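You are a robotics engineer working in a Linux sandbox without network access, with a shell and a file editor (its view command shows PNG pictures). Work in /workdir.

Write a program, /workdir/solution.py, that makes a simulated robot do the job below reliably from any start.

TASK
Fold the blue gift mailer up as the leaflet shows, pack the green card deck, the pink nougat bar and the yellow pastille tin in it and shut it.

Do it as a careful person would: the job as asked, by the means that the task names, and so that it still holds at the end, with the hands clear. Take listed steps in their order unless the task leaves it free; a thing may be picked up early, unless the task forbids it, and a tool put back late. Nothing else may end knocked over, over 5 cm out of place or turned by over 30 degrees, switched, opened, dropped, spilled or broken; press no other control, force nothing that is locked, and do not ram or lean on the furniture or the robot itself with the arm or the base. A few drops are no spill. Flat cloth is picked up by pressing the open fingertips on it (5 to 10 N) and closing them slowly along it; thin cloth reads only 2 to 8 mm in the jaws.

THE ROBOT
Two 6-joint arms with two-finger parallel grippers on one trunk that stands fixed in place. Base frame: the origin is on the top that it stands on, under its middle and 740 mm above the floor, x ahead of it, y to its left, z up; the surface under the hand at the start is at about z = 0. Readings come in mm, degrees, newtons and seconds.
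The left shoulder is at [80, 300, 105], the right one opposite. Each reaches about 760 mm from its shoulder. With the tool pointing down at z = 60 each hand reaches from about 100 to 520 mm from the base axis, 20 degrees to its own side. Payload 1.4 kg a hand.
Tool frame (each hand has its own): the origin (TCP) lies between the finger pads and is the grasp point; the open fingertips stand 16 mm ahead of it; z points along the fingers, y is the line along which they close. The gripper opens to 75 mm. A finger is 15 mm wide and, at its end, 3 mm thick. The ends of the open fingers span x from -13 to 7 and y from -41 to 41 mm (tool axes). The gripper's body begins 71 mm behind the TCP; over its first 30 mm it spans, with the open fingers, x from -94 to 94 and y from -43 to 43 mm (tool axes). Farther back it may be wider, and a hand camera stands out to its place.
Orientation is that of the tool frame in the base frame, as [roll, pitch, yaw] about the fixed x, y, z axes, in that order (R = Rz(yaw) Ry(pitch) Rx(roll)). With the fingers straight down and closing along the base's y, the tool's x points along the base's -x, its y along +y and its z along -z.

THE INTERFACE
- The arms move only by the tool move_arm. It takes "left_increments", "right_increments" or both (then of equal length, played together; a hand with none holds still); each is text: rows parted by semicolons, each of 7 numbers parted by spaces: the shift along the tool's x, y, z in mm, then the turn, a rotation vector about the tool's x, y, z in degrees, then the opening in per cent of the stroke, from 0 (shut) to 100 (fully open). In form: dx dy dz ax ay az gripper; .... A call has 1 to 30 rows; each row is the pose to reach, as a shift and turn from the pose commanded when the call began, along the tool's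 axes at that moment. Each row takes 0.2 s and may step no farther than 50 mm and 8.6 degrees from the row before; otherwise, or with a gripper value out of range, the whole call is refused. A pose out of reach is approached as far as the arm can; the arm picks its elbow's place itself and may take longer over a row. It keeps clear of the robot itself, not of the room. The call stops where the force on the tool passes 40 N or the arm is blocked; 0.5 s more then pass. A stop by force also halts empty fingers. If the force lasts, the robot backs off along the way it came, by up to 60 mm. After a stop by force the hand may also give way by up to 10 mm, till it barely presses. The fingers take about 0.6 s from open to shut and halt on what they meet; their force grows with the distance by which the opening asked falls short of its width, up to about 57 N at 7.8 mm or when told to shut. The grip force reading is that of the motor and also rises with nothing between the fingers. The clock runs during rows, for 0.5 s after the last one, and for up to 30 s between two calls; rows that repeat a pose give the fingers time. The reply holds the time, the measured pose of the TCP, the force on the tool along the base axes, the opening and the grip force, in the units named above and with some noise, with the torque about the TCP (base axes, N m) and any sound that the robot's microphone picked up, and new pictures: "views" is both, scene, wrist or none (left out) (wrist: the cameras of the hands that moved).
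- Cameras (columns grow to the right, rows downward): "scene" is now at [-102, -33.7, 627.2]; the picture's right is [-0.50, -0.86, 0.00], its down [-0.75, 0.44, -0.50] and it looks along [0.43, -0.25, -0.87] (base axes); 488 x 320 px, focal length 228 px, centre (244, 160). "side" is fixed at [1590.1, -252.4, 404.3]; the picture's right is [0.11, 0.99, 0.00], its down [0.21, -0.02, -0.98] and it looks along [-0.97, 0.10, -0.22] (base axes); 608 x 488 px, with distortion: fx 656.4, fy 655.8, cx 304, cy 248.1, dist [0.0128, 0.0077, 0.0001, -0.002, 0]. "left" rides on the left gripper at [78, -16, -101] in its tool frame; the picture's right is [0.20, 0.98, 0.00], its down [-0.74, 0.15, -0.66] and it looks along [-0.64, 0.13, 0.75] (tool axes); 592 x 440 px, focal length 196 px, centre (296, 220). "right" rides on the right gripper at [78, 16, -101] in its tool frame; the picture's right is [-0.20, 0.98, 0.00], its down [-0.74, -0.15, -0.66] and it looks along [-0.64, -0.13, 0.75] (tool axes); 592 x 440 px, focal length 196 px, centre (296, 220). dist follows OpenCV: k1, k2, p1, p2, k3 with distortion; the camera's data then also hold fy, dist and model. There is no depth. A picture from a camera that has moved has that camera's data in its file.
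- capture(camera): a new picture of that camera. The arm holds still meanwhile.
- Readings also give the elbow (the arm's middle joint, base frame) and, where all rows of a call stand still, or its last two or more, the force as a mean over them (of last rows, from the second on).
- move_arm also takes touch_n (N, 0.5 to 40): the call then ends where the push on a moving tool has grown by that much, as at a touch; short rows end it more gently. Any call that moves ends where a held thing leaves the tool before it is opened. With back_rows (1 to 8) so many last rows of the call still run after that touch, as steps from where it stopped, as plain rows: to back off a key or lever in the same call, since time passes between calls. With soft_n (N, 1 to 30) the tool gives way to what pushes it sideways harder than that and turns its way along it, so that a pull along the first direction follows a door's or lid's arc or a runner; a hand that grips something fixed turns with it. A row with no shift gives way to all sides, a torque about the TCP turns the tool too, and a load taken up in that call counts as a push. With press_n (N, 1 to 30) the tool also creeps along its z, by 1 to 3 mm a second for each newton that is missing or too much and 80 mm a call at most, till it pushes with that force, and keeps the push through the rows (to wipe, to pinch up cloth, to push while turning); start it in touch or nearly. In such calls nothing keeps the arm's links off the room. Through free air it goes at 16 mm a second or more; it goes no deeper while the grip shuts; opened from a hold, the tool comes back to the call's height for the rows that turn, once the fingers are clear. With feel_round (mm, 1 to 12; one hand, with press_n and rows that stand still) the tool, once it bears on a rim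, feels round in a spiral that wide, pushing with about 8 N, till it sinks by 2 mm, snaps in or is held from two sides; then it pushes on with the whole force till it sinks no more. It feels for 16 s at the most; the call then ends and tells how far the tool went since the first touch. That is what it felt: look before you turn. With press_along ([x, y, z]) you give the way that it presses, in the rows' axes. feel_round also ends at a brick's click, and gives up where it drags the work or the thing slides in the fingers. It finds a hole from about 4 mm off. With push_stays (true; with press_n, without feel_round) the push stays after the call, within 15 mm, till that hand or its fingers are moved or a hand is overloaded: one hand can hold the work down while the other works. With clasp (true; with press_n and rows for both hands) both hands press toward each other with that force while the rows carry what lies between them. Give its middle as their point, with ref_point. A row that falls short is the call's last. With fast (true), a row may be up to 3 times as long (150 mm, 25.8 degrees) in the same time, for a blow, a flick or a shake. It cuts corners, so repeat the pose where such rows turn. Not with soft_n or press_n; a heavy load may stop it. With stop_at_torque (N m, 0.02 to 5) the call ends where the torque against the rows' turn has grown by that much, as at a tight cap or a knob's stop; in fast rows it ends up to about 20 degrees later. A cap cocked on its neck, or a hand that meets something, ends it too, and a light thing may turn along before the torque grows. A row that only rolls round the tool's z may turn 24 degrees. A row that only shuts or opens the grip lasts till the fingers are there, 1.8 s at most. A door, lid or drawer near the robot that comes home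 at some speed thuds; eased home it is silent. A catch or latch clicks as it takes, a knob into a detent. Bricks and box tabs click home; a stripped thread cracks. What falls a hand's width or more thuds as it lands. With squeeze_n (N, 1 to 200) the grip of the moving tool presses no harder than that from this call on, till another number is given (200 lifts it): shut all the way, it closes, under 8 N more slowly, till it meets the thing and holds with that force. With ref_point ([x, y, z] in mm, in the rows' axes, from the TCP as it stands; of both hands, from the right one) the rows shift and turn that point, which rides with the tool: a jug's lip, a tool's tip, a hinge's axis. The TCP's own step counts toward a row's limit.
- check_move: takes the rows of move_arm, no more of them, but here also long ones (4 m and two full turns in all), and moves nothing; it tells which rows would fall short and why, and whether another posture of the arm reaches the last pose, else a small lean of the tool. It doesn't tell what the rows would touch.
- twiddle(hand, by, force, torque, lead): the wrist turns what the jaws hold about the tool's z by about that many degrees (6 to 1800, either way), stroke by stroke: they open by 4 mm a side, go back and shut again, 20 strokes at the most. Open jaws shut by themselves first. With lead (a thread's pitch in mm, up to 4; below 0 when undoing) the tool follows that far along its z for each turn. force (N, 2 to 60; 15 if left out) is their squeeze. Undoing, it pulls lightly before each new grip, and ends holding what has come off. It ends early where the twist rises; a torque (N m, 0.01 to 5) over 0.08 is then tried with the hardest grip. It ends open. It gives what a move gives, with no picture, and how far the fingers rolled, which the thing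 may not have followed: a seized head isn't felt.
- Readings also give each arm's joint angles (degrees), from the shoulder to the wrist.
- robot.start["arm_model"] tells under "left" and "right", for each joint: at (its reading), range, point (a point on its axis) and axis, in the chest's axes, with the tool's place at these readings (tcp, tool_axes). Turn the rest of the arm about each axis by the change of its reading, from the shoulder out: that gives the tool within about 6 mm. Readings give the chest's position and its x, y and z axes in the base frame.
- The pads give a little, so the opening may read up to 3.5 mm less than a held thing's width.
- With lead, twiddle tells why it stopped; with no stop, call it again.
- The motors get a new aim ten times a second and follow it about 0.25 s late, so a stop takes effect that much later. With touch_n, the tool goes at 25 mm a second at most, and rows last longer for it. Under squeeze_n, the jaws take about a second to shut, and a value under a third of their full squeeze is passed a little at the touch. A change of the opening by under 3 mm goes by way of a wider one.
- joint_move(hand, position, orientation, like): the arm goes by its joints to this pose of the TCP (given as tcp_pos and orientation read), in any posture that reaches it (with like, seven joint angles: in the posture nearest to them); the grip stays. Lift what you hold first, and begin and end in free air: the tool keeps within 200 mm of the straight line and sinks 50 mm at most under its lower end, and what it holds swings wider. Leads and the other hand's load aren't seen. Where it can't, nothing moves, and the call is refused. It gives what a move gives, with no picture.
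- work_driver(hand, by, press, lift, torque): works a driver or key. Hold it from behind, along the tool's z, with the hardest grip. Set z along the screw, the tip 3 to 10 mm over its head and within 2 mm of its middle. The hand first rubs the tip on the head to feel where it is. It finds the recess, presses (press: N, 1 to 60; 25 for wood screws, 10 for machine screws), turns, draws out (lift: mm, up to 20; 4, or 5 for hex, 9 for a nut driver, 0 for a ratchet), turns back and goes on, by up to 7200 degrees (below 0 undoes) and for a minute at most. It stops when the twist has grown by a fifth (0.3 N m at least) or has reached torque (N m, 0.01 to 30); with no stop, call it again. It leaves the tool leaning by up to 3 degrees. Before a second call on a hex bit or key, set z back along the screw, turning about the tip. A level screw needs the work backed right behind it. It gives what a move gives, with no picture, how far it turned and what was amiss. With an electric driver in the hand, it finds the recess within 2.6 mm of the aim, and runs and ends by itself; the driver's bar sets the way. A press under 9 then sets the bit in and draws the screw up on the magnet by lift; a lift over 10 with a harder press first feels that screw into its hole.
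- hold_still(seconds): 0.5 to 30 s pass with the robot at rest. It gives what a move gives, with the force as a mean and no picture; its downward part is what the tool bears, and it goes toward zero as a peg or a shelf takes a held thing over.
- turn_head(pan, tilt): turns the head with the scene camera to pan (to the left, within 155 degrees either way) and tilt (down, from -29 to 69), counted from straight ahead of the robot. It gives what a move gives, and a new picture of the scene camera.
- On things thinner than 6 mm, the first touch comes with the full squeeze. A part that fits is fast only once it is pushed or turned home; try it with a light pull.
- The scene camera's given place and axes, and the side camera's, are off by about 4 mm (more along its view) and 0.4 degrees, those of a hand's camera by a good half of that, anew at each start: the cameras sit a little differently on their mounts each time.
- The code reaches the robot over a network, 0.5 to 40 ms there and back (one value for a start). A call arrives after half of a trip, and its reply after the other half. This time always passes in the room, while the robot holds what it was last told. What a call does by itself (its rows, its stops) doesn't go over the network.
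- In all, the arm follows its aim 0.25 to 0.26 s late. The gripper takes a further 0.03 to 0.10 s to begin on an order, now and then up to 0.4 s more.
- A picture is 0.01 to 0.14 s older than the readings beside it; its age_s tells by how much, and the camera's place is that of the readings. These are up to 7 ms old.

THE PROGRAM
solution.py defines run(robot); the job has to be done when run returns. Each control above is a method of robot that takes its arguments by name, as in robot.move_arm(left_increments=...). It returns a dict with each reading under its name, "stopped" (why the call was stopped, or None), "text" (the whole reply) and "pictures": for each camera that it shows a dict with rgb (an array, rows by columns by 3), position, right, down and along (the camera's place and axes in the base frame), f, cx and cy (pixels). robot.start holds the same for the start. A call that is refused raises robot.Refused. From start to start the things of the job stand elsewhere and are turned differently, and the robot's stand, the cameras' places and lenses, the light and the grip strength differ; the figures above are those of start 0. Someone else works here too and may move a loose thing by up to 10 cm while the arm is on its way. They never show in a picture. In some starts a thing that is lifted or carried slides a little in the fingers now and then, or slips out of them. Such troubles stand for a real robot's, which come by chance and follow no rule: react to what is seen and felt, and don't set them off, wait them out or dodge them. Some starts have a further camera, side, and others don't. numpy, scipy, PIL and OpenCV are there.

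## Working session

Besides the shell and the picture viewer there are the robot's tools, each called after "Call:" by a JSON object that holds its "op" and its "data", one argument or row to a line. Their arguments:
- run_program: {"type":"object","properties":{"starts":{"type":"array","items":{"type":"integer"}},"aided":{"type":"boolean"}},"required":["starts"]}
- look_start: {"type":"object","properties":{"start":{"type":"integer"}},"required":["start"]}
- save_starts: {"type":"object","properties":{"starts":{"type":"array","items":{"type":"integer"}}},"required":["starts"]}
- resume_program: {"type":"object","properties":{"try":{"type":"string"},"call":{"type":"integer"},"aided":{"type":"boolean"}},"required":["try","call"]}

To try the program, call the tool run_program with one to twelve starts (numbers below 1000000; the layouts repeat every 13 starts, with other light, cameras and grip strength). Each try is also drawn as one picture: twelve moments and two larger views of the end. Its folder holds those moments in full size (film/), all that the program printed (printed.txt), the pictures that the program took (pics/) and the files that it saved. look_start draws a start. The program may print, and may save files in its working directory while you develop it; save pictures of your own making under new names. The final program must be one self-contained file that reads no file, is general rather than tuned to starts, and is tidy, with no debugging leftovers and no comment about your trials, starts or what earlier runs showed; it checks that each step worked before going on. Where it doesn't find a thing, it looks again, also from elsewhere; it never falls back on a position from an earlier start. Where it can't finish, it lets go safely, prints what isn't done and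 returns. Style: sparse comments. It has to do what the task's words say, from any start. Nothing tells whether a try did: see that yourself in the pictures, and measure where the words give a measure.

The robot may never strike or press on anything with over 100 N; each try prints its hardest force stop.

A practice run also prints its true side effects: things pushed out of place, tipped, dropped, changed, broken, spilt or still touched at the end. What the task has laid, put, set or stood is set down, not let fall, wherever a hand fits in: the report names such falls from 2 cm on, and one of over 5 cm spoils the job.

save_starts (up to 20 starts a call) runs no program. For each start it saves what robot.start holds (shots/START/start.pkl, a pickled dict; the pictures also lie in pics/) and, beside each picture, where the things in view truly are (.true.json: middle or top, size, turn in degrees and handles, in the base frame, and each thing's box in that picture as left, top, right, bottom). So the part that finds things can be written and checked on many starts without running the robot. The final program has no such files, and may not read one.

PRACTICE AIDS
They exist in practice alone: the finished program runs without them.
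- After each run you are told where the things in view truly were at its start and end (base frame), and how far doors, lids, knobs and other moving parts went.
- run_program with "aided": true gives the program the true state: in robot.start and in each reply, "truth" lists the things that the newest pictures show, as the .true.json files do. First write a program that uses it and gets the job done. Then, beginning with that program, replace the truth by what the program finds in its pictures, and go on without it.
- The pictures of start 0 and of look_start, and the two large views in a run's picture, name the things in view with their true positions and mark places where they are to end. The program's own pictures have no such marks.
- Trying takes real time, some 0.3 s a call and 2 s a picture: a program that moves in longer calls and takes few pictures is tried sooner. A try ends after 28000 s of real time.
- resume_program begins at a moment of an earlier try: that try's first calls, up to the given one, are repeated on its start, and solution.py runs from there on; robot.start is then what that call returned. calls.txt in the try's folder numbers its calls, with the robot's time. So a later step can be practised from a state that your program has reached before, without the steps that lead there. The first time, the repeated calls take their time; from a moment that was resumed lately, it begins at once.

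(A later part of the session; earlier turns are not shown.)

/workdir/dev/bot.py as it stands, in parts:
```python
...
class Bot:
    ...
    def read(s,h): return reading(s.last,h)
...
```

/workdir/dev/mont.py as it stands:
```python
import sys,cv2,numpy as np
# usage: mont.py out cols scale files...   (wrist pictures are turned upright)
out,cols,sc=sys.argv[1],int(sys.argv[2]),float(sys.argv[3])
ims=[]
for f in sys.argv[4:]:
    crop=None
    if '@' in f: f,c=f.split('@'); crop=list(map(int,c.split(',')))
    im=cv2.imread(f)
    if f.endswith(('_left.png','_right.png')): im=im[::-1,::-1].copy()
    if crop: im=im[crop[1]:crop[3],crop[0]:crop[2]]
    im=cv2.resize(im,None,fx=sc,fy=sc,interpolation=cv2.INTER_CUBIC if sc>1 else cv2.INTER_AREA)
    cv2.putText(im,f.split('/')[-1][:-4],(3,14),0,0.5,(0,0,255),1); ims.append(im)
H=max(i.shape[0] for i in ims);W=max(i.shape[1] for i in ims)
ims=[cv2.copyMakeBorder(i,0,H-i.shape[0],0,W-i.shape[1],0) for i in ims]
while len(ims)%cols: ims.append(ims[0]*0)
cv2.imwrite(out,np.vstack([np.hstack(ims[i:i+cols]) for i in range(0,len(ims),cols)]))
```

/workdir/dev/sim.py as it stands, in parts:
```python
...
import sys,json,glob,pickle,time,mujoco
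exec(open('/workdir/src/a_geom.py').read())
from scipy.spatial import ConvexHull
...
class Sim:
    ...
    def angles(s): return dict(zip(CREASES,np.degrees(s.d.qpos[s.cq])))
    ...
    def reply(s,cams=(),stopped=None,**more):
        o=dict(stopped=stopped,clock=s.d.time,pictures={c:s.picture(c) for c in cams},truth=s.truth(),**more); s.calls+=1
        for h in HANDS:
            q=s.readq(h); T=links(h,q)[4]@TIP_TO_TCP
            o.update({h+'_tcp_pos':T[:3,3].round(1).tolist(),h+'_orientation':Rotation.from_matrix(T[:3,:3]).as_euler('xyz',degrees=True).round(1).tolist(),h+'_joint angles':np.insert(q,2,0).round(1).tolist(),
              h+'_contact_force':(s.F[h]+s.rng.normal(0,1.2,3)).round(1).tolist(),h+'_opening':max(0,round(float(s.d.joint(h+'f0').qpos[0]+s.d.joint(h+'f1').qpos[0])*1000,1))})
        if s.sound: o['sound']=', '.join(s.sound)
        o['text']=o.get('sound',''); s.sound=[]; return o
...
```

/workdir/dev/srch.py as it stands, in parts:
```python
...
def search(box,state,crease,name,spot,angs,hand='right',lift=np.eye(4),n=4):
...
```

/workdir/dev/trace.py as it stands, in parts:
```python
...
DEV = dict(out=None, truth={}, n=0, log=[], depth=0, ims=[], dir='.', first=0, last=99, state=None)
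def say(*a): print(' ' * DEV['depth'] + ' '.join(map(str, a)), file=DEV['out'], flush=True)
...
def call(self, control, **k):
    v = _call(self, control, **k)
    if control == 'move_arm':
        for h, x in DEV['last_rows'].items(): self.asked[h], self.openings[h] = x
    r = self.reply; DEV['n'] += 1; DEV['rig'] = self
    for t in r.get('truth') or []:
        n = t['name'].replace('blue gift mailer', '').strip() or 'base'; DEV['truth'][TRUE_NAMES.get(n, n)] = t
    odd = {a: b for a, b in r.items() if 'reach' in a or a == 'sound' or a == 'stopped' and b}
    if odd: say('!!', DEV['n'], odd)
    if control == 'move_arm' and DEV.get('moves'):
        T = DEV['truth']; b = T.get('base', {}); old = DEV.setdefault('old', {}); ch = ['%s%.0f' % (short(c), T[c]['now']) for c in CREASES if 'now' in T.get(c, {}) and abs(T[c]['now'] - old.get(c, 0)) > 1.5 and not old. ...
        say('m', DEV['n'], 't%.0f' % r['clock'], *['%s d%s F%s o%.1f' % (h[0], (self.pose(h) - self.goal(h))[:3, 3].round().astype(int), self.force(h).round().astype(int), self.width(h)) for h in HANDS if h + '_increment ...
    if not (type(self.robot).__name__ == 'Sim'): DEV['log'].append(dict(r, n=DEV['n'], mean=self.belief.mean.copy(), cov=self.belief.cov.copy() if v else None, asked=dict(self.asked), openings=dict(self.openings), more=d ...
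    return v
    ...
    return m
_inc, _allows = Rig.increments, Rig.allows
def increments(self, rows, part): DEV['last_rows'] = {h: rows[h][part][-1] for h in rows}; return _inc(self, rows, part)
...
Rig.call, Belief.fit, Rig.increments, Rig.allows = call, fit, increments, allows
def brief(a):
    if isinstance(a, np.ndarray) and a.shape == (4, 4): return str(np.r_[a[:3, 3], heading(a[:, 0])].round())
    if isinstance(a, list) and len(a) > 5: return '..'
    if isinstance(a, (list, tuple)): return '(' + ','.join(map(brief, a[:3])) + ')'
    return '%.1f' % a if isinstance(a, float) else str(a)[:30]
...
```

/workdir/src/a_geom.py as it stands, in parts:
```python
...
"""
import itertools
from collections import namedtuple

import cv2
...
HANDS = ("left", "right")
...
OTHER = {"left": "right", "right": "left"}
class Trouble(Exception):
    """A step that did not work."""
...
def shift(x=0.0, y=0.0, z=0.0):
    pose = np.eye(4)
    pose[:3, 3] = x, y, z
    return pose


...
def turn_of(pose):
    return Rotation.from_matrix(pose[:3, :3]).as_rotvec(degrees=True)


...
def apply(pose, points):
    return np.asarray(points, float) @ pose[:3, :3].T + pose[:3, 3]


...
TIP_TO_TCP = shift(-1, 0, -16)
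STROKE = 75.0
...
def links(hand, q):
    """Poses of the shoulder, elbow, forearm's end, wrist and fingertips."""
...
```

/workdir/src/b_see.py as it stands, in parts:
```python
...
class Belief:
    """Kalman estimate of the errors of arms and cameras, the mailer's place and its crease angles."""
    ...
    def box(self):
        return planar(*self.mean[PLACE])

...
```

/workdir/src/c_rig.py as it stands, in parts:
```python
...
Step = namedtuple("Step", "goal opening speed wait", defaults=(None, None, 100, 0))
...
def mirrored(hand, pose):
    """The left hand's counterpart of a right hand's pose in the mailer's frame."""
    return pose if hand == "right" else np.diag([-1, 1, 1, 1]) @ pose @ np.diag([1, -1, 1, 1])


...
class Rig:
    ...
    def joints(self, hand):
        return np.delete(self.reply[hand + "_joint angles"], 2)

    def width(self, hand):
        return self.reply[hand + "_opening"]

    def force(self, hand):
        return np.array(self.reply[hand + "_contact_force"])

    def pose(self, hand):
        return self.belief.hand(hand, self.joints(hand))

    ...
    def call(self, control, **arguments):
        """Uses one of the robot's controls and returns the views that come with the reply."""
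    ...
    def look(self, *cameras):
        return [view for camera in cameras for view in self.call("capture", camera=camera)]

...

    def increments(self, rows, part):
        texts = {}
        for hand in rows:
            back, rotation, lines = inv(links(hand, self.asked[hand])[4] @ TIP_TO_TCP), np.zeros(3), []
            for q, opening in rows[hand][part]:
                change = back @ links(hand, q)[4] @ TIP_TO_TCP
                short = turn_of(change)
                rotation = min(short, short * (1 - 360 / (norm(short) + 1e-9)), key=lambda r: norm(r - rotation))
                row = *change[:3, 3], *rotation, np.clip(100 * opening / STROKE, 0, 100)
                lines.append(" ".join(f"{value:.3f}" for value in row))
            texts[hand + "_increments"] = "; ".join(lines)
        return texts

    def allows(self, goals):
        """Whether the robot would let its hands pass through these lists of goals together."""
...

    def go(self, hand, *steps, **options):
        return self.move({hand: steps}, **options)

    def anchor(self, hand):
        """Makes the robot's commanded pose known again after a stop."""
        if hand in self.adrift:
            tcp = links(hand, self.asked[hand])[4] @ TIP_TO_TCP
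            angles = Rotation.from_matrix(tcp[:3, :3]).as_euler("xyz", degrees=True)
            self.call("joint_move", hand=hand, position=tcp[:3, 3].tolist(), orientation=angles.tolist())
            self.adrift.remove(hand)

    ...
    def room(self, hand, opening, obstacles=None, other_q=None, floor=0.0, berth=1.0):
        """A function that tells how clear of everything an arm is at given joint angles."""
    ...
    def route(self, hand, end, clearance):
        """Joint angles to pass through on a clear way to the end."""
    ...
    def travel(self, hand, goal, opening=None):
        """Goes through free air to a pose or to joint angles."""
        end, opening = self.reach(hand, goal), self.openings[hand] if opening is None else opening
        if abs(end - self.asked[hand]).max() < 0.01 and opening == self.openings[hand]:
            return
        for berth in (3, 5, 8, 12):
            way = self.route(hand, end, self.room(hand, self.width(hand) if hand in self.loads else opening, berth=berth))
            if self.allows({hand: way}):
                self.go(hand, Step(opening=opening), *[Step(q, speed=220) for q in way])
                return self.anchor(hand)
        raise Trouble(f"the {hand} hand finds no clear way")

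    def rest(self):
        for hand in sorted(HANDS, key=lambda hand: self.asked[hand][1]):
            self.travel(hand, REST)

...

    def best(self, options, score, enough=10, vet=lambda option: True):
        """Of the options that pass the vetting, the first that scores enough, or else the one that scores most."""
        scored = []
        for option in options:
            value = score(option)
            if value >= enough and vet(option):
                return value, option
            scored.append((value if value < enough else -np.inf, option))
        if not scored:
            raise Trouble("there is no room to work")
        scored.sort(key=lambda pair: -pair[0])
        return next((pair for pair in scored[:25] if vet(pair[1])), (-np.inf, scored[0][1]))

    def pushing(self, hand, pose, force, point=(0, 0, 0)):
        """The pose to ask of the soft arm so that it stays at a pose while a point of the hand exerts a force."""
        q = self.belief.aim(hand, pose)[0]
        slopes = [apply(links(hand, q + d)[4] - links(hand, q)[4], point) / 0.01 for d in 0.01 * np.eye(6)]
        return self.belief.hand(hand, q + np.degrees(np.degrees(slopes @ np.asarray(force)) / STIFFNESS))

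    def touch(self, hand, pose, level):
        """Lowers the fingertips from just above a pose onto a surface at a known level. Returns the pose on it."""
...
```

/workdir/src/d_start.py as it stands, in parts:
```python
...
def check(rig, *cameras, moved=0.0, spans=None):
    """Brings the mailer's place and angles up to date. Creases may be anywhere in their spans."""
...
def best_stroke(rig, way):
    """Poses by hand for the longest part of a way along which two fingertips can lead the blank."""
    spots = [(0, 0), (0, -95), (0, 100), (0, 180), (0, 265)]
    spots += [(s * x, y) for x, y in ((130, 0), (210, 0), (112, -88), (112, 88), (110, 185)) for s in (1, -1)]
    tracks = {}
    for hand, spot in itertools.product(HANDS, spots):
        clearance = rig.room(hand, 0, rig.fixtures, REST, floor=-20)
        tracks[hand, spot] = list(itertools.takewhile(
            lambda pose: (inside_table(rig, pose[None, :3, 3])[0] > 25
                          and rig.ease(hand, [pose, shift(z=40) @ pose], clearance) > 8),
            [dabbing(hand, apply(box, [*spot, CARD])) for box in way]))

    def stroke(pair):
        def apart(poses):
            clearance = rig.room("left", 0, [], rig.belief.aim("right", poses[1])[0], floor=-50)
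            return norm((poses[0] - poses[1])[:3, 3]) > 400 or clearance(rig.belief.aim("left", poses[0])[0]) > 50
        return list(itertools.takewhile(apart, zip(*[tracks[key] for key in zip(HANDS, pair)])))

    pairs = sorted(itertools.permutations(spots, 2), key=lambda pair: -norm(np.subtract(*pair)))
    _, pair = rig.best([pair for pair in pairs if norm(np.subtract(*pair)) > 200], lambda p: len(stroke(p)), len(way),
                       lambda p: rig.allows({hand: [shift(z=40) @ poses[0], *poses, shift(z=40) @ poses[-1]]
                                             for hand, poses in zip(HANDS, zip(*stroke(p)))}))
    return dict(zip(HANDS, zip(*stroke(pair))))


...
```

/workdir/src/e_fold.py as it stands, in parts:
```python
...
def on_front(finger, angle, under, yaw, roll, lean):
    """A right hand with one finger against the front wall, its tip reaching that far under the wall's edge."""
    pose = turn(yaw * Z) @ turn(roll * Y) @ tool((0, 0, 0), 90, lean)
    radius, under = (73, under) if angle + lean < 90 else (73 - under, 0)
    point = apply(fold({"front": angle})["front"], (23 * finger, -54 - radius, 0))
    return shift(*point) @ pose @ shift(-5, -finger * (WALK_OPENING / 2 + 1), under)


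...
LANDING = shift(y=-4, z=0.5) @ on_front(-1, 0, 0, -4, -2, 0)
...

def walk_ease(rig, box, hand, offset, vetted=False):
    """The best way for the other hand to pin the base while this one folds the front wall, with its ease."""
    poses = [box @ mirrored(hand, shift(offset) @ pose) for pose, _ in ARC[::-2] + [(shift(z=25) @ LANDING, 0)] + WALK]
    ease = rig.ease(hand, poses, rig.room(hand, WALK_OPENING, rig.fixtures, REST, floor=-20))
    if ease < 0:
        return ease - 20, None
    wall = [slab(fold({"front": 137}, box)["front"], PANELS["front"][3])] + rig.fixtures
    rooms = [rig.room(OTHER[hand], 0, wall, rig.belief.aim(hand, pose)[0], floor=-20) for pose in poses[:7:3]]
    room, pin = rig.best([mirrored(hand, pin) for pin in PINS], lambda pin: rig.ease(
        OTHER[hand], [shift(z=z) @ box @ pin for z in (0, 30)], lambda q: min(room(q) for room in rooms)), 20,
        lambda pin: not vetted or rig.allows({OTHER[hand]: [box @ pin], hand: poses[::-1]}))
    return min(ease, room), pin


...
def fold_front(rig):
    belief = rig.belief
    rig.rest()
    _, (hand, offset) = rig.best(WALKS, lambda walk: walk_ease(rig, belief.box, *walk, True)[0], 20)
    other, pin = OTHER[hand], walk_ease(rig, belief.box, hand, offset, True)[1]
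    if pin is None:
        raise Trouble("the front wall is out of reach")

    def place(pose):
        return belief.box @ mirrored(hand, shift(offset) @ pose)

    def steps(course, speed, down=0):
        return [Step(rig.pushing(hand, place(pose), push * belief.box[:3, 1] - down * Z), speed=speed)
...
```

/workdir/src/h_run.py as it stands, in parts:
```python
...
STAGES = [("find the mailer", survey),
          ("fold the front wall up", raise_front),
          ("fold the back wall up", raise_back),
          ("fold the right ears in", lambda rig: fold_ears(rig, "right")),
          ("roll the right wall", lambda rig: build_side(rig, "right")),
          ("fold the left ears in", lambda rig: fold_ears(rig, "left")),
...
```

```bash
cd /workdir && head -2 runs/029_start3/calls.txt; tail -1 runs/029_start3/calls.txt; ./so 030 1 30 260; rm -f tmp/a.png; python dev/mont.py tmp/a.png 3 0.6 runs/030*/w_*.png
```

```text
1 2.4 s move_arm
2 3.1 s joint_move
118 170.0 s move_arm
== 1 probe
42 {'left': array([92.1, -18.7, 144.7, 53.3, 87. , -69.7]), 'right': array([49.1, 44.3, 77.8, 46.8, 75.8, 37.5])}
0 21 -
0.1 21 19.20 - 19 - - - - - - - 19 -
0.5 21 - - - 18.19.20 18.19.20 - 18.20 - - - 19.20 19 
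2 22 18 17.18.19.20.21 19.20 18 20.21 - - 19.21 17.18 18.19.20 - 19.20 
[21.8 -132.8 0.8 67.7 -136. 2.8]
m 118 t170 l d[-14 -2 0] F[-10 1 16] o44.2 | 246 137 2 -78 0
 [22. -129.3 0.4 67.8 -132.1 2.7] want [19. -127. -0.5 64.9 -130.2 1.1] 0.0
m 120 t171 l d[-15 0 -1] F[-6 1 12] o44.2 | 246 137 2 -78 0
 [21.5 -126.2 1.5 67.3 -129. 3.7] want [19. -127. -0.5 64.9 -130.2 1.1] 0.0
m 122 t172 l d[-14 -1 -4] F[-3 -1 -1] o44.4 | 246 137 2 -78 0 F3
 [20.6 -126.2 6. 66.5 -129. 3.8] want [19.1 -126.9 6.1 64.9 -130.1 3.3] 3.2
m 124 t173 l d[-14 0 -5] F[-5 0 -1] o44.7 | 247 137 2 -78 0
 [21.5 -128.3 5.6 67.3 -126. 2.9] want [19.1 -130.1 6.1 64.9 -126.9 3.3] 2.8
m 126 t174 l d[-13 2 -6] F[-4 2 -2] o44.7 | 247 137 2 -78 0 F7
 [22.2 -127.5 5.5 68. -125.1 8.7] want [19.4 -129.1 5.8 65.1 -125.9 9. ] 7.1
m 128 t175 l d[-13 2 -6] F[-6 0 0] o44.2 | 247 137 2 -78 0
 [22.4 -124.2 4.5 68.1 -127.2 9. ] want [19.6 -125.2 5.1 65.3 -128.4 9.1] 6.9
== done 1 call 129 t175 cpu4
ALL DONE
end t175.0 {} box [244.6 140.6 -77.4] err [-2.4 3.6 0.6] z2 t0 F 0/7
items ([444.0, 365.0, 8.0], -30.0, 0) ([229.0, -412.0, 8.0], 85.0, 0) ([73.0, -467.0, 8.0], 0.0, 0)
```

```bash
cd /workdir && python - <<'E'
p='src/a_geom.py'; s=open(p).read(); s=s.replace('import itertools\n','import itertools\nimport re\n'); open(p,'w').write(s)
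p='src/c_rig.py'; s=open(p).read()
a=s.index('    def increments(self'); b=s.index('    def go(self')
s=s[:a]+'''    def increments(self, hand, rows):
        back, lines = inv(links(hand, self.asked[hand])[4] @ TIP_TO_TCP), []
        for q, opening in rows:
            change = back @ links(hand, q)[4] @ TIP_TO_TCP
            row = *change[:3, 3], *turn_of(change), np.clip(100 * opening / STROKE, 0, 100)
            lines.append(" ".join(f"{value:.3f}" for value in row))
        return "; ".join(lines)

    def shortfalls(self):
        """By hand, the row that fell short in the last call, and by what distance and angle."""
        return {key.split()[0]: [float(n) for n in re.search(r"(\\d+).*by ([\\d.]+) mm and ([\\d.]+)", text).groups()]
                for key, text in self.reply.items() if "out of reach" in key}

    def move(self, plans, **options):
        """Plays lists of steps by hand. A row that falls short in clear space is asked again with a slight lean."""
        rows, spare = self.rows(plans), 10
        while (count := min(31, *map(len, rows.values())) - 1) > 0:
            texts = {hand + "_increments": self.increments(hand, rows[hand][1:count + 1]) for hand in plans}
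            for hand in plans:
                self.asked[hand], self.openings[hand] = rows[hand][count]
            self.call("move_arm", **texts, **options)
            if self.reply["stopped"]:
                self.asked.update({hand: self.joints(hand) for hand in plans})
                self.adrift.update(plans)
                raise Trouble(f"a move ended early: {self.reply['stopped']}")
            short = self.shortfalls()
            count = int(min([count] + [row for row, _, _ in short.values()]))
            for hand in plans:
                (before, _), (q, opening), *rest = rows[hand][count - 1:]
                again = [(q + self.random.normal(0, [0, 0, 0, 0.1, 0.1, 0.3]), opening)] if short else []
                if hand in short:
                    step = inv(links(hand, q)[4] @ TIP_TO_TCP) @ links(hand, before)[4] @ TIP_TO_TCP
                    size = np.array([norm(step[:3, 3]), norm(turn_of(step))])
                    q = q + min(1, size @ short[hand][1:] / (size @ size + 1e-9)) * (before - q)
                    self.adrift.add(hand)
                self.asked[hand], self.openings[hand], rows[hand] = q, opening, [(q, opening)] + again + rest
            spare -= len(short)
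            if spare < 0 or any(self.room(hand, self.width(hand), [], floor=-99)(self.asked[hand]) < 5 for hand in short):
                raise Trouble("a move fell short")

'''+s[b:]
s=s.replace("        return self.move({hand: steps}, **options)","        self.move({hand: steps}, **options)")
s=s.replace('''            self.call("joint_move", hand=hand, position=tcp[:3, 3].tolist(), orientation=angles.tolist())
            self.adrift.remove(hand)''','''            with contextlib.suppress(self.robot.Refused):
                self.call("joint_move", hand=hand, position=tcp[:3, 3].tolist(), orientation=angles.tolist())
                self.adrift.remove(hand)''')
a=s.index('        for berth in (3, 5'); b=s.index('    def rest(self')
s=s[:a]+'''        way = self.route(hand, end, self.room(hand, self.width(hand) if hand in self.loads else opening, berth=3))
        self.go(hand, Step(opening=opening), *[Step(q, speed=220) for q in way])
        self.anchor(hand)

'''+s[b:]
a=s.index('    def best(self'); b=s.index('    def pushing(')
s=s[:a]+'''    def best(self, options, score, enough=10):
        """The first option that scores enough, or else the one that scores most."""
        scored = []
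        for option in options:
            scored.append((score(option), option))
            if scored[-1][0] >= enough:
                break
        if not scored:
            raise Trouble("there is no room to work")
        return max(scored, key=lambda pair: pair[0])

'''+s[b:]
open(p,'w').write(s)
p='src/a_geom.py'; s=open(p).read(); s=s.replace('import itertools\n','import contextlib\nimport itertools\n'); open(p,'w').write(s)
p='src/d_start.py'; s=open(p).read()
a=s.index('    _, pair = rig.best([pair'); b=s.index('    return dict(zip(HANDS, zip(*stroke')
s=s[:a]+"    _, pair = rig.best([pair for pair in pairs if norm(np.subtract(*pair)) > 200], lambda p: len(stroke(p)), len(way))\n"+s[b:]
s=s.replace('berth=6','berth=4').replace('poses[0])[0]) > 50','poses[0])[0]) > 35')
open(p,'w').write(s)
p='src/e_fold.py'; s=open(p).read()
s=s.replace(', vetted=False):','):').replace(''', 20,
        lambda pin: not vetted or rig.allows({OTHER[hand]: [box @ pin], hand: poses[::-1]}))''',', 20)').replace('*walk, True)','*walk)').replace('offset, True)','offset)')
open(p,'w').write(s)
p='dev/trace.py'; s=open(p).read()
a=s.index('_inc, _allows'); b=s.index('def brief')
s=s[:a]+"Rig.call, Belief.fit = call, fit\n"+s[b:]
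s=s.replace("\n    if control == 'move_arm':\n        for h, x in DEV['last_rows'].items(): self.asked[h], self.openings[h] = x\n    r = self.reply;","; r = self.reply;")
s=s.replace("if odd: say('!!', DEV['n'], odd)","if odd: say('!!', DEV['n'], *[a[:5] + ' ' + str(b).replace('the arm would ', '') for a, b in odd.items()])")
open(p,'w').write(s)
E
cat > dev/p2.py <<'E'

def probe(rig):
    belief=rig.belief; hand="left"; offset=42; DEV['moves']=0
    def place(pose): return belief.box @ mirrored(hand, shift(offset) @ pose)
    def tips(): return apply(mirrored(hand,inv(belief.box)@rig.pose(hand)),[(5,-23,0),(5,23,0)])[:,1:].ravel()
    def step(pace,dz=0,down=0,wait=0,speed=60): return Step(rig.pushing(hand, shift(z=dz)@place(on_front(*pace)), 8 * belief.box[:3, 1]-down*Z), speed=speed,wait=wait)
    F=lambda:(rig.look(hand),DEV['truth']['front']['now'])[1]
    P0=(-1,0,0.5,-4,-2,0)
    for a,roll,w,full in ((4,3.5,0,0),(4,3.5,1,0),(7,8,0,0),(7,8,1,0),(7,8,1,1)):
        rig.go(hand, Step(place(shift(0, -12, 15) @ LANDING))); say('trial',a,roll,w,'rest',F()); check(rig,hand,moved=1)
        rig.go(hand, Step(shift(z=5) @ place(LANDING), speed=60)); rig.touch(hand, place(LANDING), 0)
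        rig.go(hand,step(P0,down=9),step(P0,speed=15,wait=w),step((-1,a,-1,-4,roll,0))); say(' lift',tips(),rig.force(hand),F())
        for pace in [(1,7,5,4,8,2), (1,16,5,4,-9,10), (-1,16,12,-4,-9,10), (-1,22,12,-4,0,12), (1,26,12,10,4,10)][:9*full]:
            rig.go(hand,step(pace)); say(' ',pace,tips(),rig.force(hand),F())
STAGES[1]=("probe",probe)
E
./rs 3 1 1 >/dev/null; ./so 3 1 3 | head -2; ./mk 1 1 029_start3 at=117 x=dev/p2.py moves=1
```

```text
ALL DONE
end t135.3 {} box [242.5 180.6 -91.7] t0 F 73/72
resume at call 117
```

Call:
{"op": "resume_program", "data": {
  "try": "029_start3",
  "call": 117,
  "aided": true
}}

```text
start 3: the program ran to its end; ended at 201 s after 49 calls; force stops 0; side effects: gift box is still touched; picture: runs/031_start3/film.png
truly, at the start (base frame, mm): blue gift mailer middle [184.0, 52.0, 2.0], turned -112.0 degrees; green card deck middle [422.0, 190.0, 8.0], turned 55.0 degrees; blue gift mailer inside top [188.0, 50.0, 3.0], turned -112.0 degrees; pink nougat bar middle [229.0, -412.0, 8.0], turned 85.0 degrees; yellow pastille tin middle [254.0, -214.0, 8.0], turned 125.0 degrees; mailer leaflet middle [428.0, -342.0, 133.0], turned -94.0 degrees; blue gift mailer left inner wall middle [262.0, 246.0, 2.0], turned to 0.0 degrees (shut 90.0, open 0.0); blue gift mailer left wall top middle [248.0, 209.0, 2.0], turned to 0.0 degrees (shut 90.0, open 0.0); blue gift mailer right lid wing middle [309.0, -116.0, 2.0], turned to 0.0 degrees (shut 90.0, open 0.0); blue gift mailer left back ear middle [309.0, 124.0, 2.0], turned to 0.0 degrees (shut 90.0, open 0.0); blue gift mailer left outer wall middle [233.0, 172.0, 2.0], turned to -0.0 degrees (shut 90.0, open 0.0); blue gift mailer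 left lid wing middle [391.0, 86.0, 2.0], turned to 0.0 degrees (shut 90.0, open 0.0); blue gift mailer right back ear middle [224.0, -87.0, 2.0], turned to 0.0 degrees (shut 90.0, open 0.0); blue gift mailer right inner wall middle [106.0, -142.0, 2.0], turned to 0.0 degrees (shut 90.0, open 0.0); blue gift mailer right wall top middle [121.0, -106.0, 2.0], turned to 0.0 degrees (shut 90.0, open 0.0); blue gift mailer left front ear middle [144.0, 191.0, 2.0], turned to -0.0 degrees (shut 90.0, open 0.0)
truly, at the end (base frame, mm): blue gift mailer middle [247.0, 138.0, 2.0], turned -78.0 degrees; green card deck middle [444.0, 365.0, 8.0], turned -30.0 degrees; blue gift mailer inside top [251.0, 138.0, 3.0], turned -78.0 degrees; pink nougat bar middle [229.0, -412.0, 8.0], turned 85.0 degrees; yellow pastille tin middle [73.0, -467.0, 8.0], turned 0.0 degrees; blue gift mailer back wall middle [336.0, 156.0, 2.0], turned to 0.0 degrees (shut 90.0, open 0.0); blue gift mailer front wall middle [159.0, 119.0, 2.0], turned to 0.8 degrees (shut 90.0, open 0.0); blue gift mailer left front ear middle [137.0, 231.0, 2.0], turned to 0.0 degrees (shut 90.0, open 0.0); blue gift mailer right back ear middle [358.0, 44.0, 2.0], turned to 0.1 degrees (shut 90.0, open 0.0); blue gift mailer right outer wall middle [274.0, 10.0, 2.0], turned to 0.3 degrees (shut 90.0, open 0.0); blue gift mailer lid middle [423.0, 174.0, 2.0], turned to -0.0 degrees (shut 90.0, open 0.0); blue gift mailer left back ear middle [311.0, 267.0, 2.0], turned to 0.1 degrees (shut 90.0, open 0.0); blue gift mailer right wall top middle [282.0, -29.0, 2.0], turned to 0.2 degrees (shut 90.0, open 0.0); blue gift mailer left outer wall middle [221.0, 265.0, 2.0], turned to 0.1 degrees (shut 90.0, open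 0.0); blue gift mailer right front ear middle [183.0, 8.0, 2.0], turned to 0.1 degrees (shut 90.0, open 0.0); blue gift mailer right lid wing middle [445.0, 67.0, 2.0], turned to 0.1 degrees (shut 90.0, open 0.0)
truly, parts that move: blue gift mailer left inner wall turns from 90 (shut) to 0 (open) degrees: 0 at the start, 0 to 0 on the way, 0 at the end; blue gift mailer left wall top turns from 90 (shut) to 0 (open) degrees: 0 at the start, 0 to 0 on the way, 0 at the end; blue gift mailer right lid wing turns from 90 (shut) to 0 (open) degrees: 0 at the start, 0 to 0.2 on the way, 0.1 at the end; blue gift mailer left back ear turns from 90 (shut) to 0 (open) degrees: 0 at the start, 0 to 0.1 on the way, 0.1 at the end; blue gift mailer left outer wall turns from 90 (shut) to 0 (open) degrees: -0 at the start, -0 to 0.1 on the way, 0.1 at the end; blue gift mailer left lid wing turns from 90 (shut) to 0 (open) degrees: 0 at the start, 0 to 0 on the way, 0 at the end; blue gift mailer right back ear turns from 90 (shut) to 0 (open) degrees: 0 at the start, 0 to 0.1 on the way, 0.1 at the end; blue gift mailer right inner wall turns from 90 (shut) to 0 (open) degrees: 0 at the start, 0 to 0 on the way, 0 at the end
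```

```bash
cd /workdir && ./so 031 1 50 160 | grep -v ^fit
```

```text
== 1 probe
trial 4 3.5 0 rest 0.0
 lift [-126. 5.5 -128.7 3. ] [-3.9 -0.7 -0.9] 4.4
trial 4 3.5 1 rest 0.7
 lift [-125.9 5.6 -128.7 3. ] [-4.1 -1.3 -0.8] 5.5
trial 7 8 0 rest 0.5
 lift [-112.3 13.8 -115.5 7. ] [0.5 0.1 -0.9] 0.9
trial 7 8 1 rest 0.9
 lift [-125.4 8.8 -128.4 3. ] [-4.8 -2.5 -1.7] 8.3
trial 7 8 1 rest -0.0
 lift [-113.3 14.1 -116.5 7. ] [0.3 -1. -0.1] 0.8
 (1, 7, 5, 4, 8, 2) [-116.2 16.2 -113.7 9.1] [-0.3 -0.6 -1.4] 0.8
 (1, 16, 5, 4, -9, 10) [-114.5 13.7 -111.1 20.5] [0.5 0.4 -0.3] 0.8
 (-1, 16, 12, -4, -9, 10) [-108.6 15. -111.5 21.5] [0.3 1.5 -0.8] 0.8
 (-1, 22, 12, -4, 0, 12) [-106.9 22. -109.7 21.3] [1.8 -0.2 -0.1] 0.8
 (1, 26, 12, 10, 4, 10) [-112.6 30. -105. 26.6] [-0.4 -0.8 0.3] 0.8
== done 1 call 166 t201 cpu1
ALL DONE
end t201.4 {} box [246.5 140.5 -77.7] err [-0.5 2.5 0.3] z2 t0
items ([444.0, 365.0, 8.0], -30.0, 0) ([229.0, -412.0, 8.0], 85.0, 0) ([73.0, -467.0, 8.0], 0.0, 0)
```

```bash
cd /workdir && python - <<'E'
s=open('dev/p2.py').read()
a=s.index('    for a,roll,w,full'); b=s.index('STAGES[1]')
s=s[:a]+'''    for gap,split,full in ((0,1,0),(-3,1,0),(0,0,0),(-3,0,0),(2,0,0),(0,0,1)):
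        rig.go(hand, Step(place(shift(0, -12, 15) @ LANDING)), Step(place(shift(0, 16, 15) @ LANDING)), Step(place(shift(0, 16, -1) @ LANDING)), Step(place(shift(0, 16, 15) @ LANDING)), Step(place(shift(0, -5, 25) @ LANDING))); check(rig,hand,moved=1); say('trial',gap,'rest',DEV['truth']['front']['now'])
        rig.go(hand, Step(shift(z=5) @ place(shift(y=gap)@LANDING), speed=60)); rig.touch(hand, place(shift(y=gap)@LANDING), 0); say(' land',tips(),rig.force(hand))
        S=[step(P0,down=9),step(P0,speed=15),step(P0,2,speed=3),step(P0,4,speed=3),step((-1,7,-1,-4,7,6),speed=40)]
        for part in ([[x] for x in S] if split else [S]):
            rig.go(hand,*part); say('  ',tips(),rig.force(hand),F())
        for pace in [(1,7,4.5,4,7,8), (1,16,4.5,4,-9,12), (-1,16,12,-4,-9,12), (-1,22,12,-4,0,12), (1,26,12,10,4,10)][:9*full]:
            rig.go(hand,step(pace)); say(' ',pace,tips(),rig.force(hand),F())
'''+s[b:]
open('dev/p2.py','w').write(s)
E
./mk 1 1 029_start3 at=117 x=dev/p2.py moves=1
```

```text
resume at call 117
```

Call:
{"op": "resume_program", "data": {
  "try": "029_start3",
  "call": 117,
  "aided": true
}}

```text
start 3: the program ran to its end; ended at 227 s after 67 calls; force stops 0; side effects: gift box is still touched; picture: runs/032_start3/film.png
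truly, at the start (base frame, mm): blue gift mailer middle [184.0, 52.0, 2.0], turned -112.0 degrees; green card deck middle [422.0, 190.0, 8.0], turned 55.0 degrees; blue gift mailer inside top [188.0, 50.0, 3.0], turned -112.0 degrees; pink nougat bar middle [229.0, -412.0, 8.0], turned 85.0 degrees; yellow pastille tin middle [254.0, -214.0, 8.0], turned 125.0 degrees; mailer leaflet middle [428.0, -342.0, 133.0], turned -94.0 degrees; blue gift mailer left inner wall middle [262.0, 246.0, 2.0], turned to 0.0 degrees (shut 90.0, open 0.0); blue gift mailer left wall top middle [248.0, 209.0, 2.0], turned to 0.0 degrees (shut 90.0, open 0.0); blue gift mailer right lid wing middle [309.0, -116.0, 2.0], turned to 0.0 degrees (shut 90.0, open 0.0); blue gift mailer left back ear middle [309.0, 124.0, 2.0], turned to 0.0 degrees (shut 90.0, open 0.0); blue gift mailer left outer wall middle [233.0, 172.0, 2.0], turned to -0.0 degrees (shut 90.0, open 0.0); blue gift mailer left lid wing middle [391.0, 86.0, 2.0], turned to 0.0 degrees (shut 90.0, open 0.0); blue gift mailer right back ear middle [224.0, -87.0, 2.0], turned to 0.0 degrees (shut 90.0, open 0.0); blue gift mailer right inner wall middle [106.0, -142.0, 2.0], turned to 0.0 degrees (shut 90.0, open 0.0); blue gift mailer right wall top middle [121.0, -106.0, 2.0], turned to 0.0 degrees (shut 90.0, open 0.0); blue gift mailer left front ear middle [144.0, 191.0, 2.0], turned to -0.0 degrees (shut 90.0, open 0.0)
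truly, at the end (base frame, mm): blue gift mailer middle [247.0, 138.0, 2.0], turned -78.0 degrees; green card deck middle [444.0, 365.0, 8.0], turned -30.0 degrees; blue gift mailer inside top [251.0, 139.0, 3.0], turned -78.0 degrees; pink nougat bar middle [229.0, -412.0, 8.0], turned 85.0 degrees; yellow pastille tin middle [73.0, -467.0, 8.0], turned 0.0 degrees; blue gift mailer back wall middle [336.0, 156.0, 2.0], turned to 0.0 degrees (shut 90.0, open 0.0); blue gift mailer front wall middle [159.0, 119.0, 2.0], turned to 0.4 degrees (shut 90.0, open 0.0); blue gift mailer left front ear middle [137.0, 231.0, 2.0], turned to 0.0 degrees (shut 90.0, open 0.0); blue gift mailer right back ear middle [358.0, 44.0, 2.0], turned to 0.1 degrees (shut 90.0, open 0.0); blue gift mailer right outer wall middle [274.0, 11.0, 2.0], turned to 0.2 degrees (shut 90.0, open 0.0); blue gift mailer lid middle [423.0, 174.0, 2.0], turned to -0.0 degrees (shut 90.0, open 0.0); blue gift mailer left back ear middle [311.0, 268.0, 2.0], turned to 0.1 degrees (shut 90.0, open 0.0); blue gift mailer right wall top middle [282.0, -28.0, 2.0], turned to 0.2 degrees (shut 90.0, open 0.0); blue gift mailer left outer wall middle [221.0, 265.0, 2.0], turned to 0.1 degrees (shut 90.0, open 0.0); blue gift mailer right front ear middle [184.0, 8.0, 2.0], turned to 0.1 degrees (shut 90.0, open 0.0); blue gift mailer right lid wing middle [445.0, 68.0, 2.0], turned to 0.1 degrees (shut 90.0, open 0.0)
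truly, parts that move: blue gift mailer left inner wall turns from 90 (shut) to 0 (open) degrees: 0 at the start, 0 to 0 on the way, 0 at the end; blue gift mailer left wall top turns from 90 (shut) to 0 (open) degrees: 0 at the start, 0 to 0 on the way, 0 at the end; blue gift mailer right lid wing turns from 90 (shut) to 0 (open) degrees: 0 at the start, 0 to 0.1 on the way, 0.1 at the end; blue gift mailer left back ear turns from 90 (shut) to 0 (open) degrees: 0 at the start, 0 to 0.1 on the way, 0.1 at the end; blue gift mailer left outer wall turns from 90 (shut) to 0 (open) degrees: -0 at the start, -0 to 0.1 on the way, 0.1 at the end; blue gift mailer left lid wing turns from 90 (shut) to 0 (open) degrees: 0 at the start, 0 to 0 on the way, 0 at the end; blue gift mailer right back ear turns from 90 (shut) to 0 (open) degrees: 0 at the start, 0 to 0.1 on the way, 0.1 at the end; blue gift mailer right inner wall turns from 90 (shut) to 0 (open) degrees: 0 at the start, 0 to 0 on the way, 0 at the end
```

```bash
cd /workdir && ./so 032 1 50 160 | grep -v ^fit
```

```text
== 1 probe
trial 0 rest 0.0
 land [-132.9 -1.1 -136.1 0.9] [-0.8 0.2 8.5]
 [-127.1 -1. -130. 1.2] [-7.2 1.9 10.5] -0.0
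 [-127.3 -0.5 -130. 1.5] [-5.5 -1.6 2.3] 0.0
 [-127. 1.2 -129.8 3.3] [-3.2 -0.4 -0.5] 1.2
 [-126.8 2.4 -129.6 4.5] [-6.8 0.1 -1.2] 2.1
 [-113.2 14.7 -116.2 8.6] [0. -0.6 0.5] 0.9
trial -3 rest 0.9
 land [-135.2 -1.6 -138.5 0.3] [-4. 0.7 17. ]
 [-127. -1.1 -129.9 1. ] [-7.9 0.9 11.5] 0.8
 [-126.7 -0.7 -129.6 1.5] [-6.8 -1.4 2. ] 0.9
 [-126.5 1.4 -129.4 3.6] [-6.4 0.9 -0.6] 2.2
 [-126.5 2.6 -129.4 5. ] [-5.5 0.7 0.1] 3.4
 [-115.2 15.5 -118.1 9.1] [0.6 -2.1 0.5] 0.1
trial 0 rest 0.1
 land [-132.7 -1.5 -135.9 0.2] [-2.6 0.4 13.6]
 [-113.4 15. -116.5 8.7] [0.6 -0.9 0.9] 1.0
trial -3 rest 1.0
 land [-135.7 -1.6 -139.2 0.3] [-2.9 0.5 13.6]
 [-112.9 15.2 -115.9 9.1] [0. -2.5 0.3] 0.4
trial 2 rest 0.4
 land [-131.4 -1.8 -134.7 0.2] [-2.8 0.5 14.5]
 [-113.4 15.1 -116.2 8.8] [1.2 -0.6 0.7] 0.5
trial 0 rest 0.5
 land [-132.7 -2.3 -136.1 -0.2] [-5.7 1.7 17.3]
 [-114.3 15.1 -117.1 9. ] [-0.7 -0.6 0.4] 0.4
 (1, 7, 4.5, 4, 7, 8) [-116.5 15.8 -113.7 9.5] [-0.6 -0.2 0.6] 0.4
 (1, 16, 4.5, 4, -9, 12) [-113.9 14.1 -110.9 20.9] [-0.8 1. 0.4] 0.4
 (-1, 16, 12, -4, -9, 12) [-108.6 14.5 -111.3 21.1] [-0.9 1.1 -0.8] 0.4
 (-1, 22, 12, -4, 0, 12) [-106.9 21.8 -109.9 21.2] [0.8 -0.7 0.6] 0.4
 (1, 26, 12, 10, 4, 10) [-112.3 30.2 -104.8 26.7] [-0.2 -0.7 -1. ] 0.4
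== done 1 call 184 t227 cpu2
ALL DONE
end t226.6 {} box [246.3 141. -77.7] err [-0.7 3. 0.3] z2 t0
items ([444.0, 365.0, 8.0], -30.0, 0) ([229.0, -412.0, 8.0], 85.0, 0) ([73.0, -467.0, 8.0], 0.0, 0)
```

```bash
cd /workdir && python - <<'E'
s=open('dev/p2.py').read()
s=s.replace("speed=60): return Step(rig.pushing(hand, shift(z=dz)@place(on_front(*pace)), 8 *","speed=60): return Step(rig.pushing(hand, shift(z=dz)@place(on_front(*pace)), push *")
a=s.index('    for gap,split'); b=s.index('STAGES[1]')
s=s[:a]+'''    W=[(-1, 4, -1, -4, 3.5, 0), (1, 4, 1.8, 4, 3.5, 2), (1, 9, 2.5, 4, -4, 10),(-1, 9, 6.5, -4, -5, 10)]
    V=[(-1, 3, 0, -4, 3.5, 0), (1, 3, 2.8, 4, 3.5, 0), (1, 6, 2.8, 4, -4.5, 3),(-1, 6, 6.3, -4, -4.5, 5),(-1,9,6.3,-4,0,8)]
    for name,push,w in (('W',8,0),('W',8,.4),('W',11,0),('V',8,0),('V',8,.4),('V',11,0),('V',6,0),('V',11,.4),('V',11,0)):
        gap=0
        rig.go(hand, Step(place(shift(0, -12, 15) @ LANDING)), Step(place(shift(0, 16, 15) @ LANDING)), Step(place(shift(0, 16, -1) @ LANDING)), Step(place(shift(0, 16, 15) @ LANDING)), Step(place(shift(0, -5, 25) @ LANDING))); check(rig,hand,moved=1); r=DEV['truth']['front']['now']
        rig.go(hand, Step(shift(z=5) @ place(shift(y=gap)@LANDING), speed=60)); rig.touch(hand, place(shift(y=gap)@LANDING), 0)
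        rig.go(hand,step(P0,down=9),step(P0,speed=15),step(P0,2,speed=5),*[step(p,wait=w) for p in eval(name)]); say(name,push,w,'rest',r,tips(),rig.force(hand),F())
'''+s[b:]
s=s.replace("for p in eval(name)","for p in dict(W=W,V=V)[name]")
open('dev/p2.py','w').write(s)
E
./mk 1 1 029_start3 at=117 x=dev/p2.py moves=1
```

```text
resume at call 117
```

Call:
{"op": "resume_program", "data": {
  "try": "029_start3",
  "call": 117,
  "aided": true
}}

```text
start 3: the program ran to its end; ended at 258 s after 67 calls; force stops 0; side effects: gift box is still touched; picture: runs/033_start3/film.png
truly, at the start (base frame, mm): blue gift mailer middle [184.0, 52.0, 2.0], turned -112.0 degrees; green card deck middle [422.0, 190.0, 8.0], turned 55.0 degrees; blue gift mailer inside top [188.0, 50.0, 3.0], turned -112.0 degrees; pink nougat bar middle [229.0, -412.0, 8.0], turned 85.0 degrees; yellow pastille tin middle [254.0, -214.0, 8.0], turned 125.0 degrees; mailer leaflet middle [428.0, -342.0, 133.0], turned -94.0 degrees; blue gift mailer left inner wall middle [262.0, 246.0, 2.0], turned to 0.0 degrees (shut 90.0, open 0.0); blue gift mailer left wall top middle [248.0, 209.0, 2.0], turned to 0.0 degrees (shut 90.0, open 0.0); blue gift mailer right lid wing middle [309.0, -116.0, 2.0], turned to 0.0 degrees (shut 90.0, open 0.0); blue gift mailer left back ear middle [309.0, 124.0, 2.0], turned to 0.0 degrees (shut 90.0, open 0.0); blue gift mailer left outer wall middle [233.0, 172.0, 2.0], turned to -0.0 degrees (shut 90.0, open 0.0); blue gift mailer left lid wing middle [391.0, 86.0, 2.0], turned to 0.0 degrees (shut 90.0, open 0.0); blue gift mailer right back ear middle [224.0, -87.0, 2.0], turned to 0.0 degrees (shut 90.0, open 0.0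); blue gift mailer right inner wall middle [106.0, -142.0, 2.0], turned to 0.0 degrees (shut 90.0, open 0.0); blue gift mailer right wall top middle [121.0, -106.0, 2.0], turned to 0.0 degrees (shut 90.0, open 0.0); blue gift mailer left front ear middle [144.0, 191.0, 2.0], turned to -0.0 degrees (shut 90.0, open 0.0)
truly, at the end (base frame, mm): blue gift mailer middle [256.0, 142.0, 2.0], turned -81.0 degrees; green card deck middle [444.0, 365.0, 8.0], turned -30.0 degrees; blue gift mailer inside top [260.0, 143.0, 3.0], turned -81.0 degrees; pink nougat bar middle [229.0, -412.0, 8.0], turned 85.0 degrees; yellow pastille tin middle [73.0, -467.0, 8.0], turned 0.0 degrees; blue gift mailer front wall middle [167.0, 129.0, 2.0], turned to 0.7 degrees (shut 90.0, open 0.0); blue gift mailer back wall middle [346.0, 156.0, 2.0], turned to 0.1 degrees (shut 90.0, open 0.0); blue gift mailer left front ear middle [151.0, 242.0, 2.0], turned to 0.1 degrees (shut 90.0, open 0.0); blue gift mailer right back ear middle [361.0, 43.0, 2.0], turned to 0.3 degrees (shut 90.0, open 0.0); blue gift mailer right outer wall middle [275.0, 14.0, 2.0], turned to 0.3 degrees (shut 90.0, open 0.0); blue gift mailer lid middle [433.0, 169.0, 2.0], turned to -0.1 degrees (shut 90.0, open 0.0); blue gift mailer left back ear middle [327.0, 268.0, 2.0], turned to 0.1 degrees (shut 90.0, open 0.0); blue gift mailer right wall top middle [281.0, -26.0, 2.0], turned to 0.1 degrees (shut 90.0, open 0.0); blue gift mailer left outer wall middle [236.0, 271.0, 2.0], turned to 0.2 degrees (shut 90.0, open 0.0); blue gift mailer right front ear middle [185.0, 16.0, 2.0], turned to 0.2 degrees (shut 90.0, open 0.0); blue gift mailer right lid wing middle [449.0, 61.0, 2.0], turned to 0.2 degrees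 (shut 90.0, open 0.0)
truly, parts that move: blue gift mailer left inner wall turns from 90 (shut) to 0 (open) degrees: 0 at the start, 0 to 0 on the way, 0 at the end; blue gift mailer left wall top turns from 90 (shut) to 0 (open) degrees: 0 at the start, 0 to 0 on the way, 0 at the end; blue gift mailer right lid wing turns from 90 (shut) to 0 (open) degrees: 0 at the start, 0 to 0.2 on the way, 0.2 at the end; blue gift mailer left back ear turns from 90 (shut) to 0 (open) degrees: 0 at the start, 0 to 0.1 on the way, 0.1 at the end; blue gift mailer left outer wall turns from 90 (shut) to 0 (open) degrees: -0 at the start, -0 to 0.6 on the way, 0.2 at the end; blue gift mailer left lid wing turns from 90 (shut) to 0 (open) degrees: 0 at the start, 0 to 0 on the way, 0 at the end; blue gift mailer right back ear turns from 90 (shut) to 0 (open) degrees: 0 at the start, 0 to 0.3 on the way, 0.3 at the end; blue gift mailer right inner wall turns from 90 (shut) to 0 (open) degrees: 0 at the start, 0 to 0 on the way, 0 at the end
```

```bash
cd /workdir && ./so 033 1 50 160 | grep -v ^fit
```

```text
== 1 probe
W 8 0 rest 0.0 [-111.5 11.2 -114.3 14.3] [-0.2 1.6 -0.4] 1.1
W 8 0.4 rest 1.1 [-123.8 4.5 -126.7 9. ] [-5.3 2.1 -1.7] 9.4
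W 11 0 rest -0.0 [-122.4 5.8 -125.2 10.4] [-6.5 1.5 -1.7] 9.5
V 8 0 rest -0.0 [-125. 4.1 -127.8 4.7] [-4.3 -0.8 -1.3] 7.5
V 8 0.4 rest -0.0 [-125.5 4.3 -128.3 4.6] [-4.1 -1.2 -0.5] 7.3
V 11 0 rest -0.0 [-123.4 5.4 -126.2 5.8] [-5.2 -1.4 -0.8] 7.5
!! 164 left row 11 (row 11: meet the robot's body; short by 1.0 mm and 4.0 degrees)
!! 165 left row 1 (row 1: meet the robot's body; short by 1.0 mm and 4.0 degrees)
!! 166 left row 1 (row 1: meet the robot's body; short by 0.0 mm and 3.0 degrees)
!! 167 left row 2 (row 2: meet the robot's body; short by 1.0 mm and 5.0 degrees)
V 6 0 rest -0.0 [-114.5 10.3 -120.3 9.6] [-0.1 -1.2 0.5] 1.1
!! 175 left row 17 (row 17: meet the robot's body; short by 0.0 mm and 4.0 degrees)
V 11 0.4 rest 1.1 [-105.1 13.9 -112.7 12.9] [0.1 -0.3 0.6] 1.1
V 11 0 rest 1.1 [-105.4 14.4 -112.9 13. ] [0.8 -2. 0.8] 0.7
== done 1 call 184 t258 cpu3
ALL DONE
end t257.9 {} box [252.5 144. -80.4] err [-3.5 2. 0.6] z2 t0
items ([444.0, 365.0, 8.0], -30.0, 0) ([229.0, -412.0, 8.0], 85.0, 0) ([73.0, -467.0, 8.0], 0.0, 0)
```

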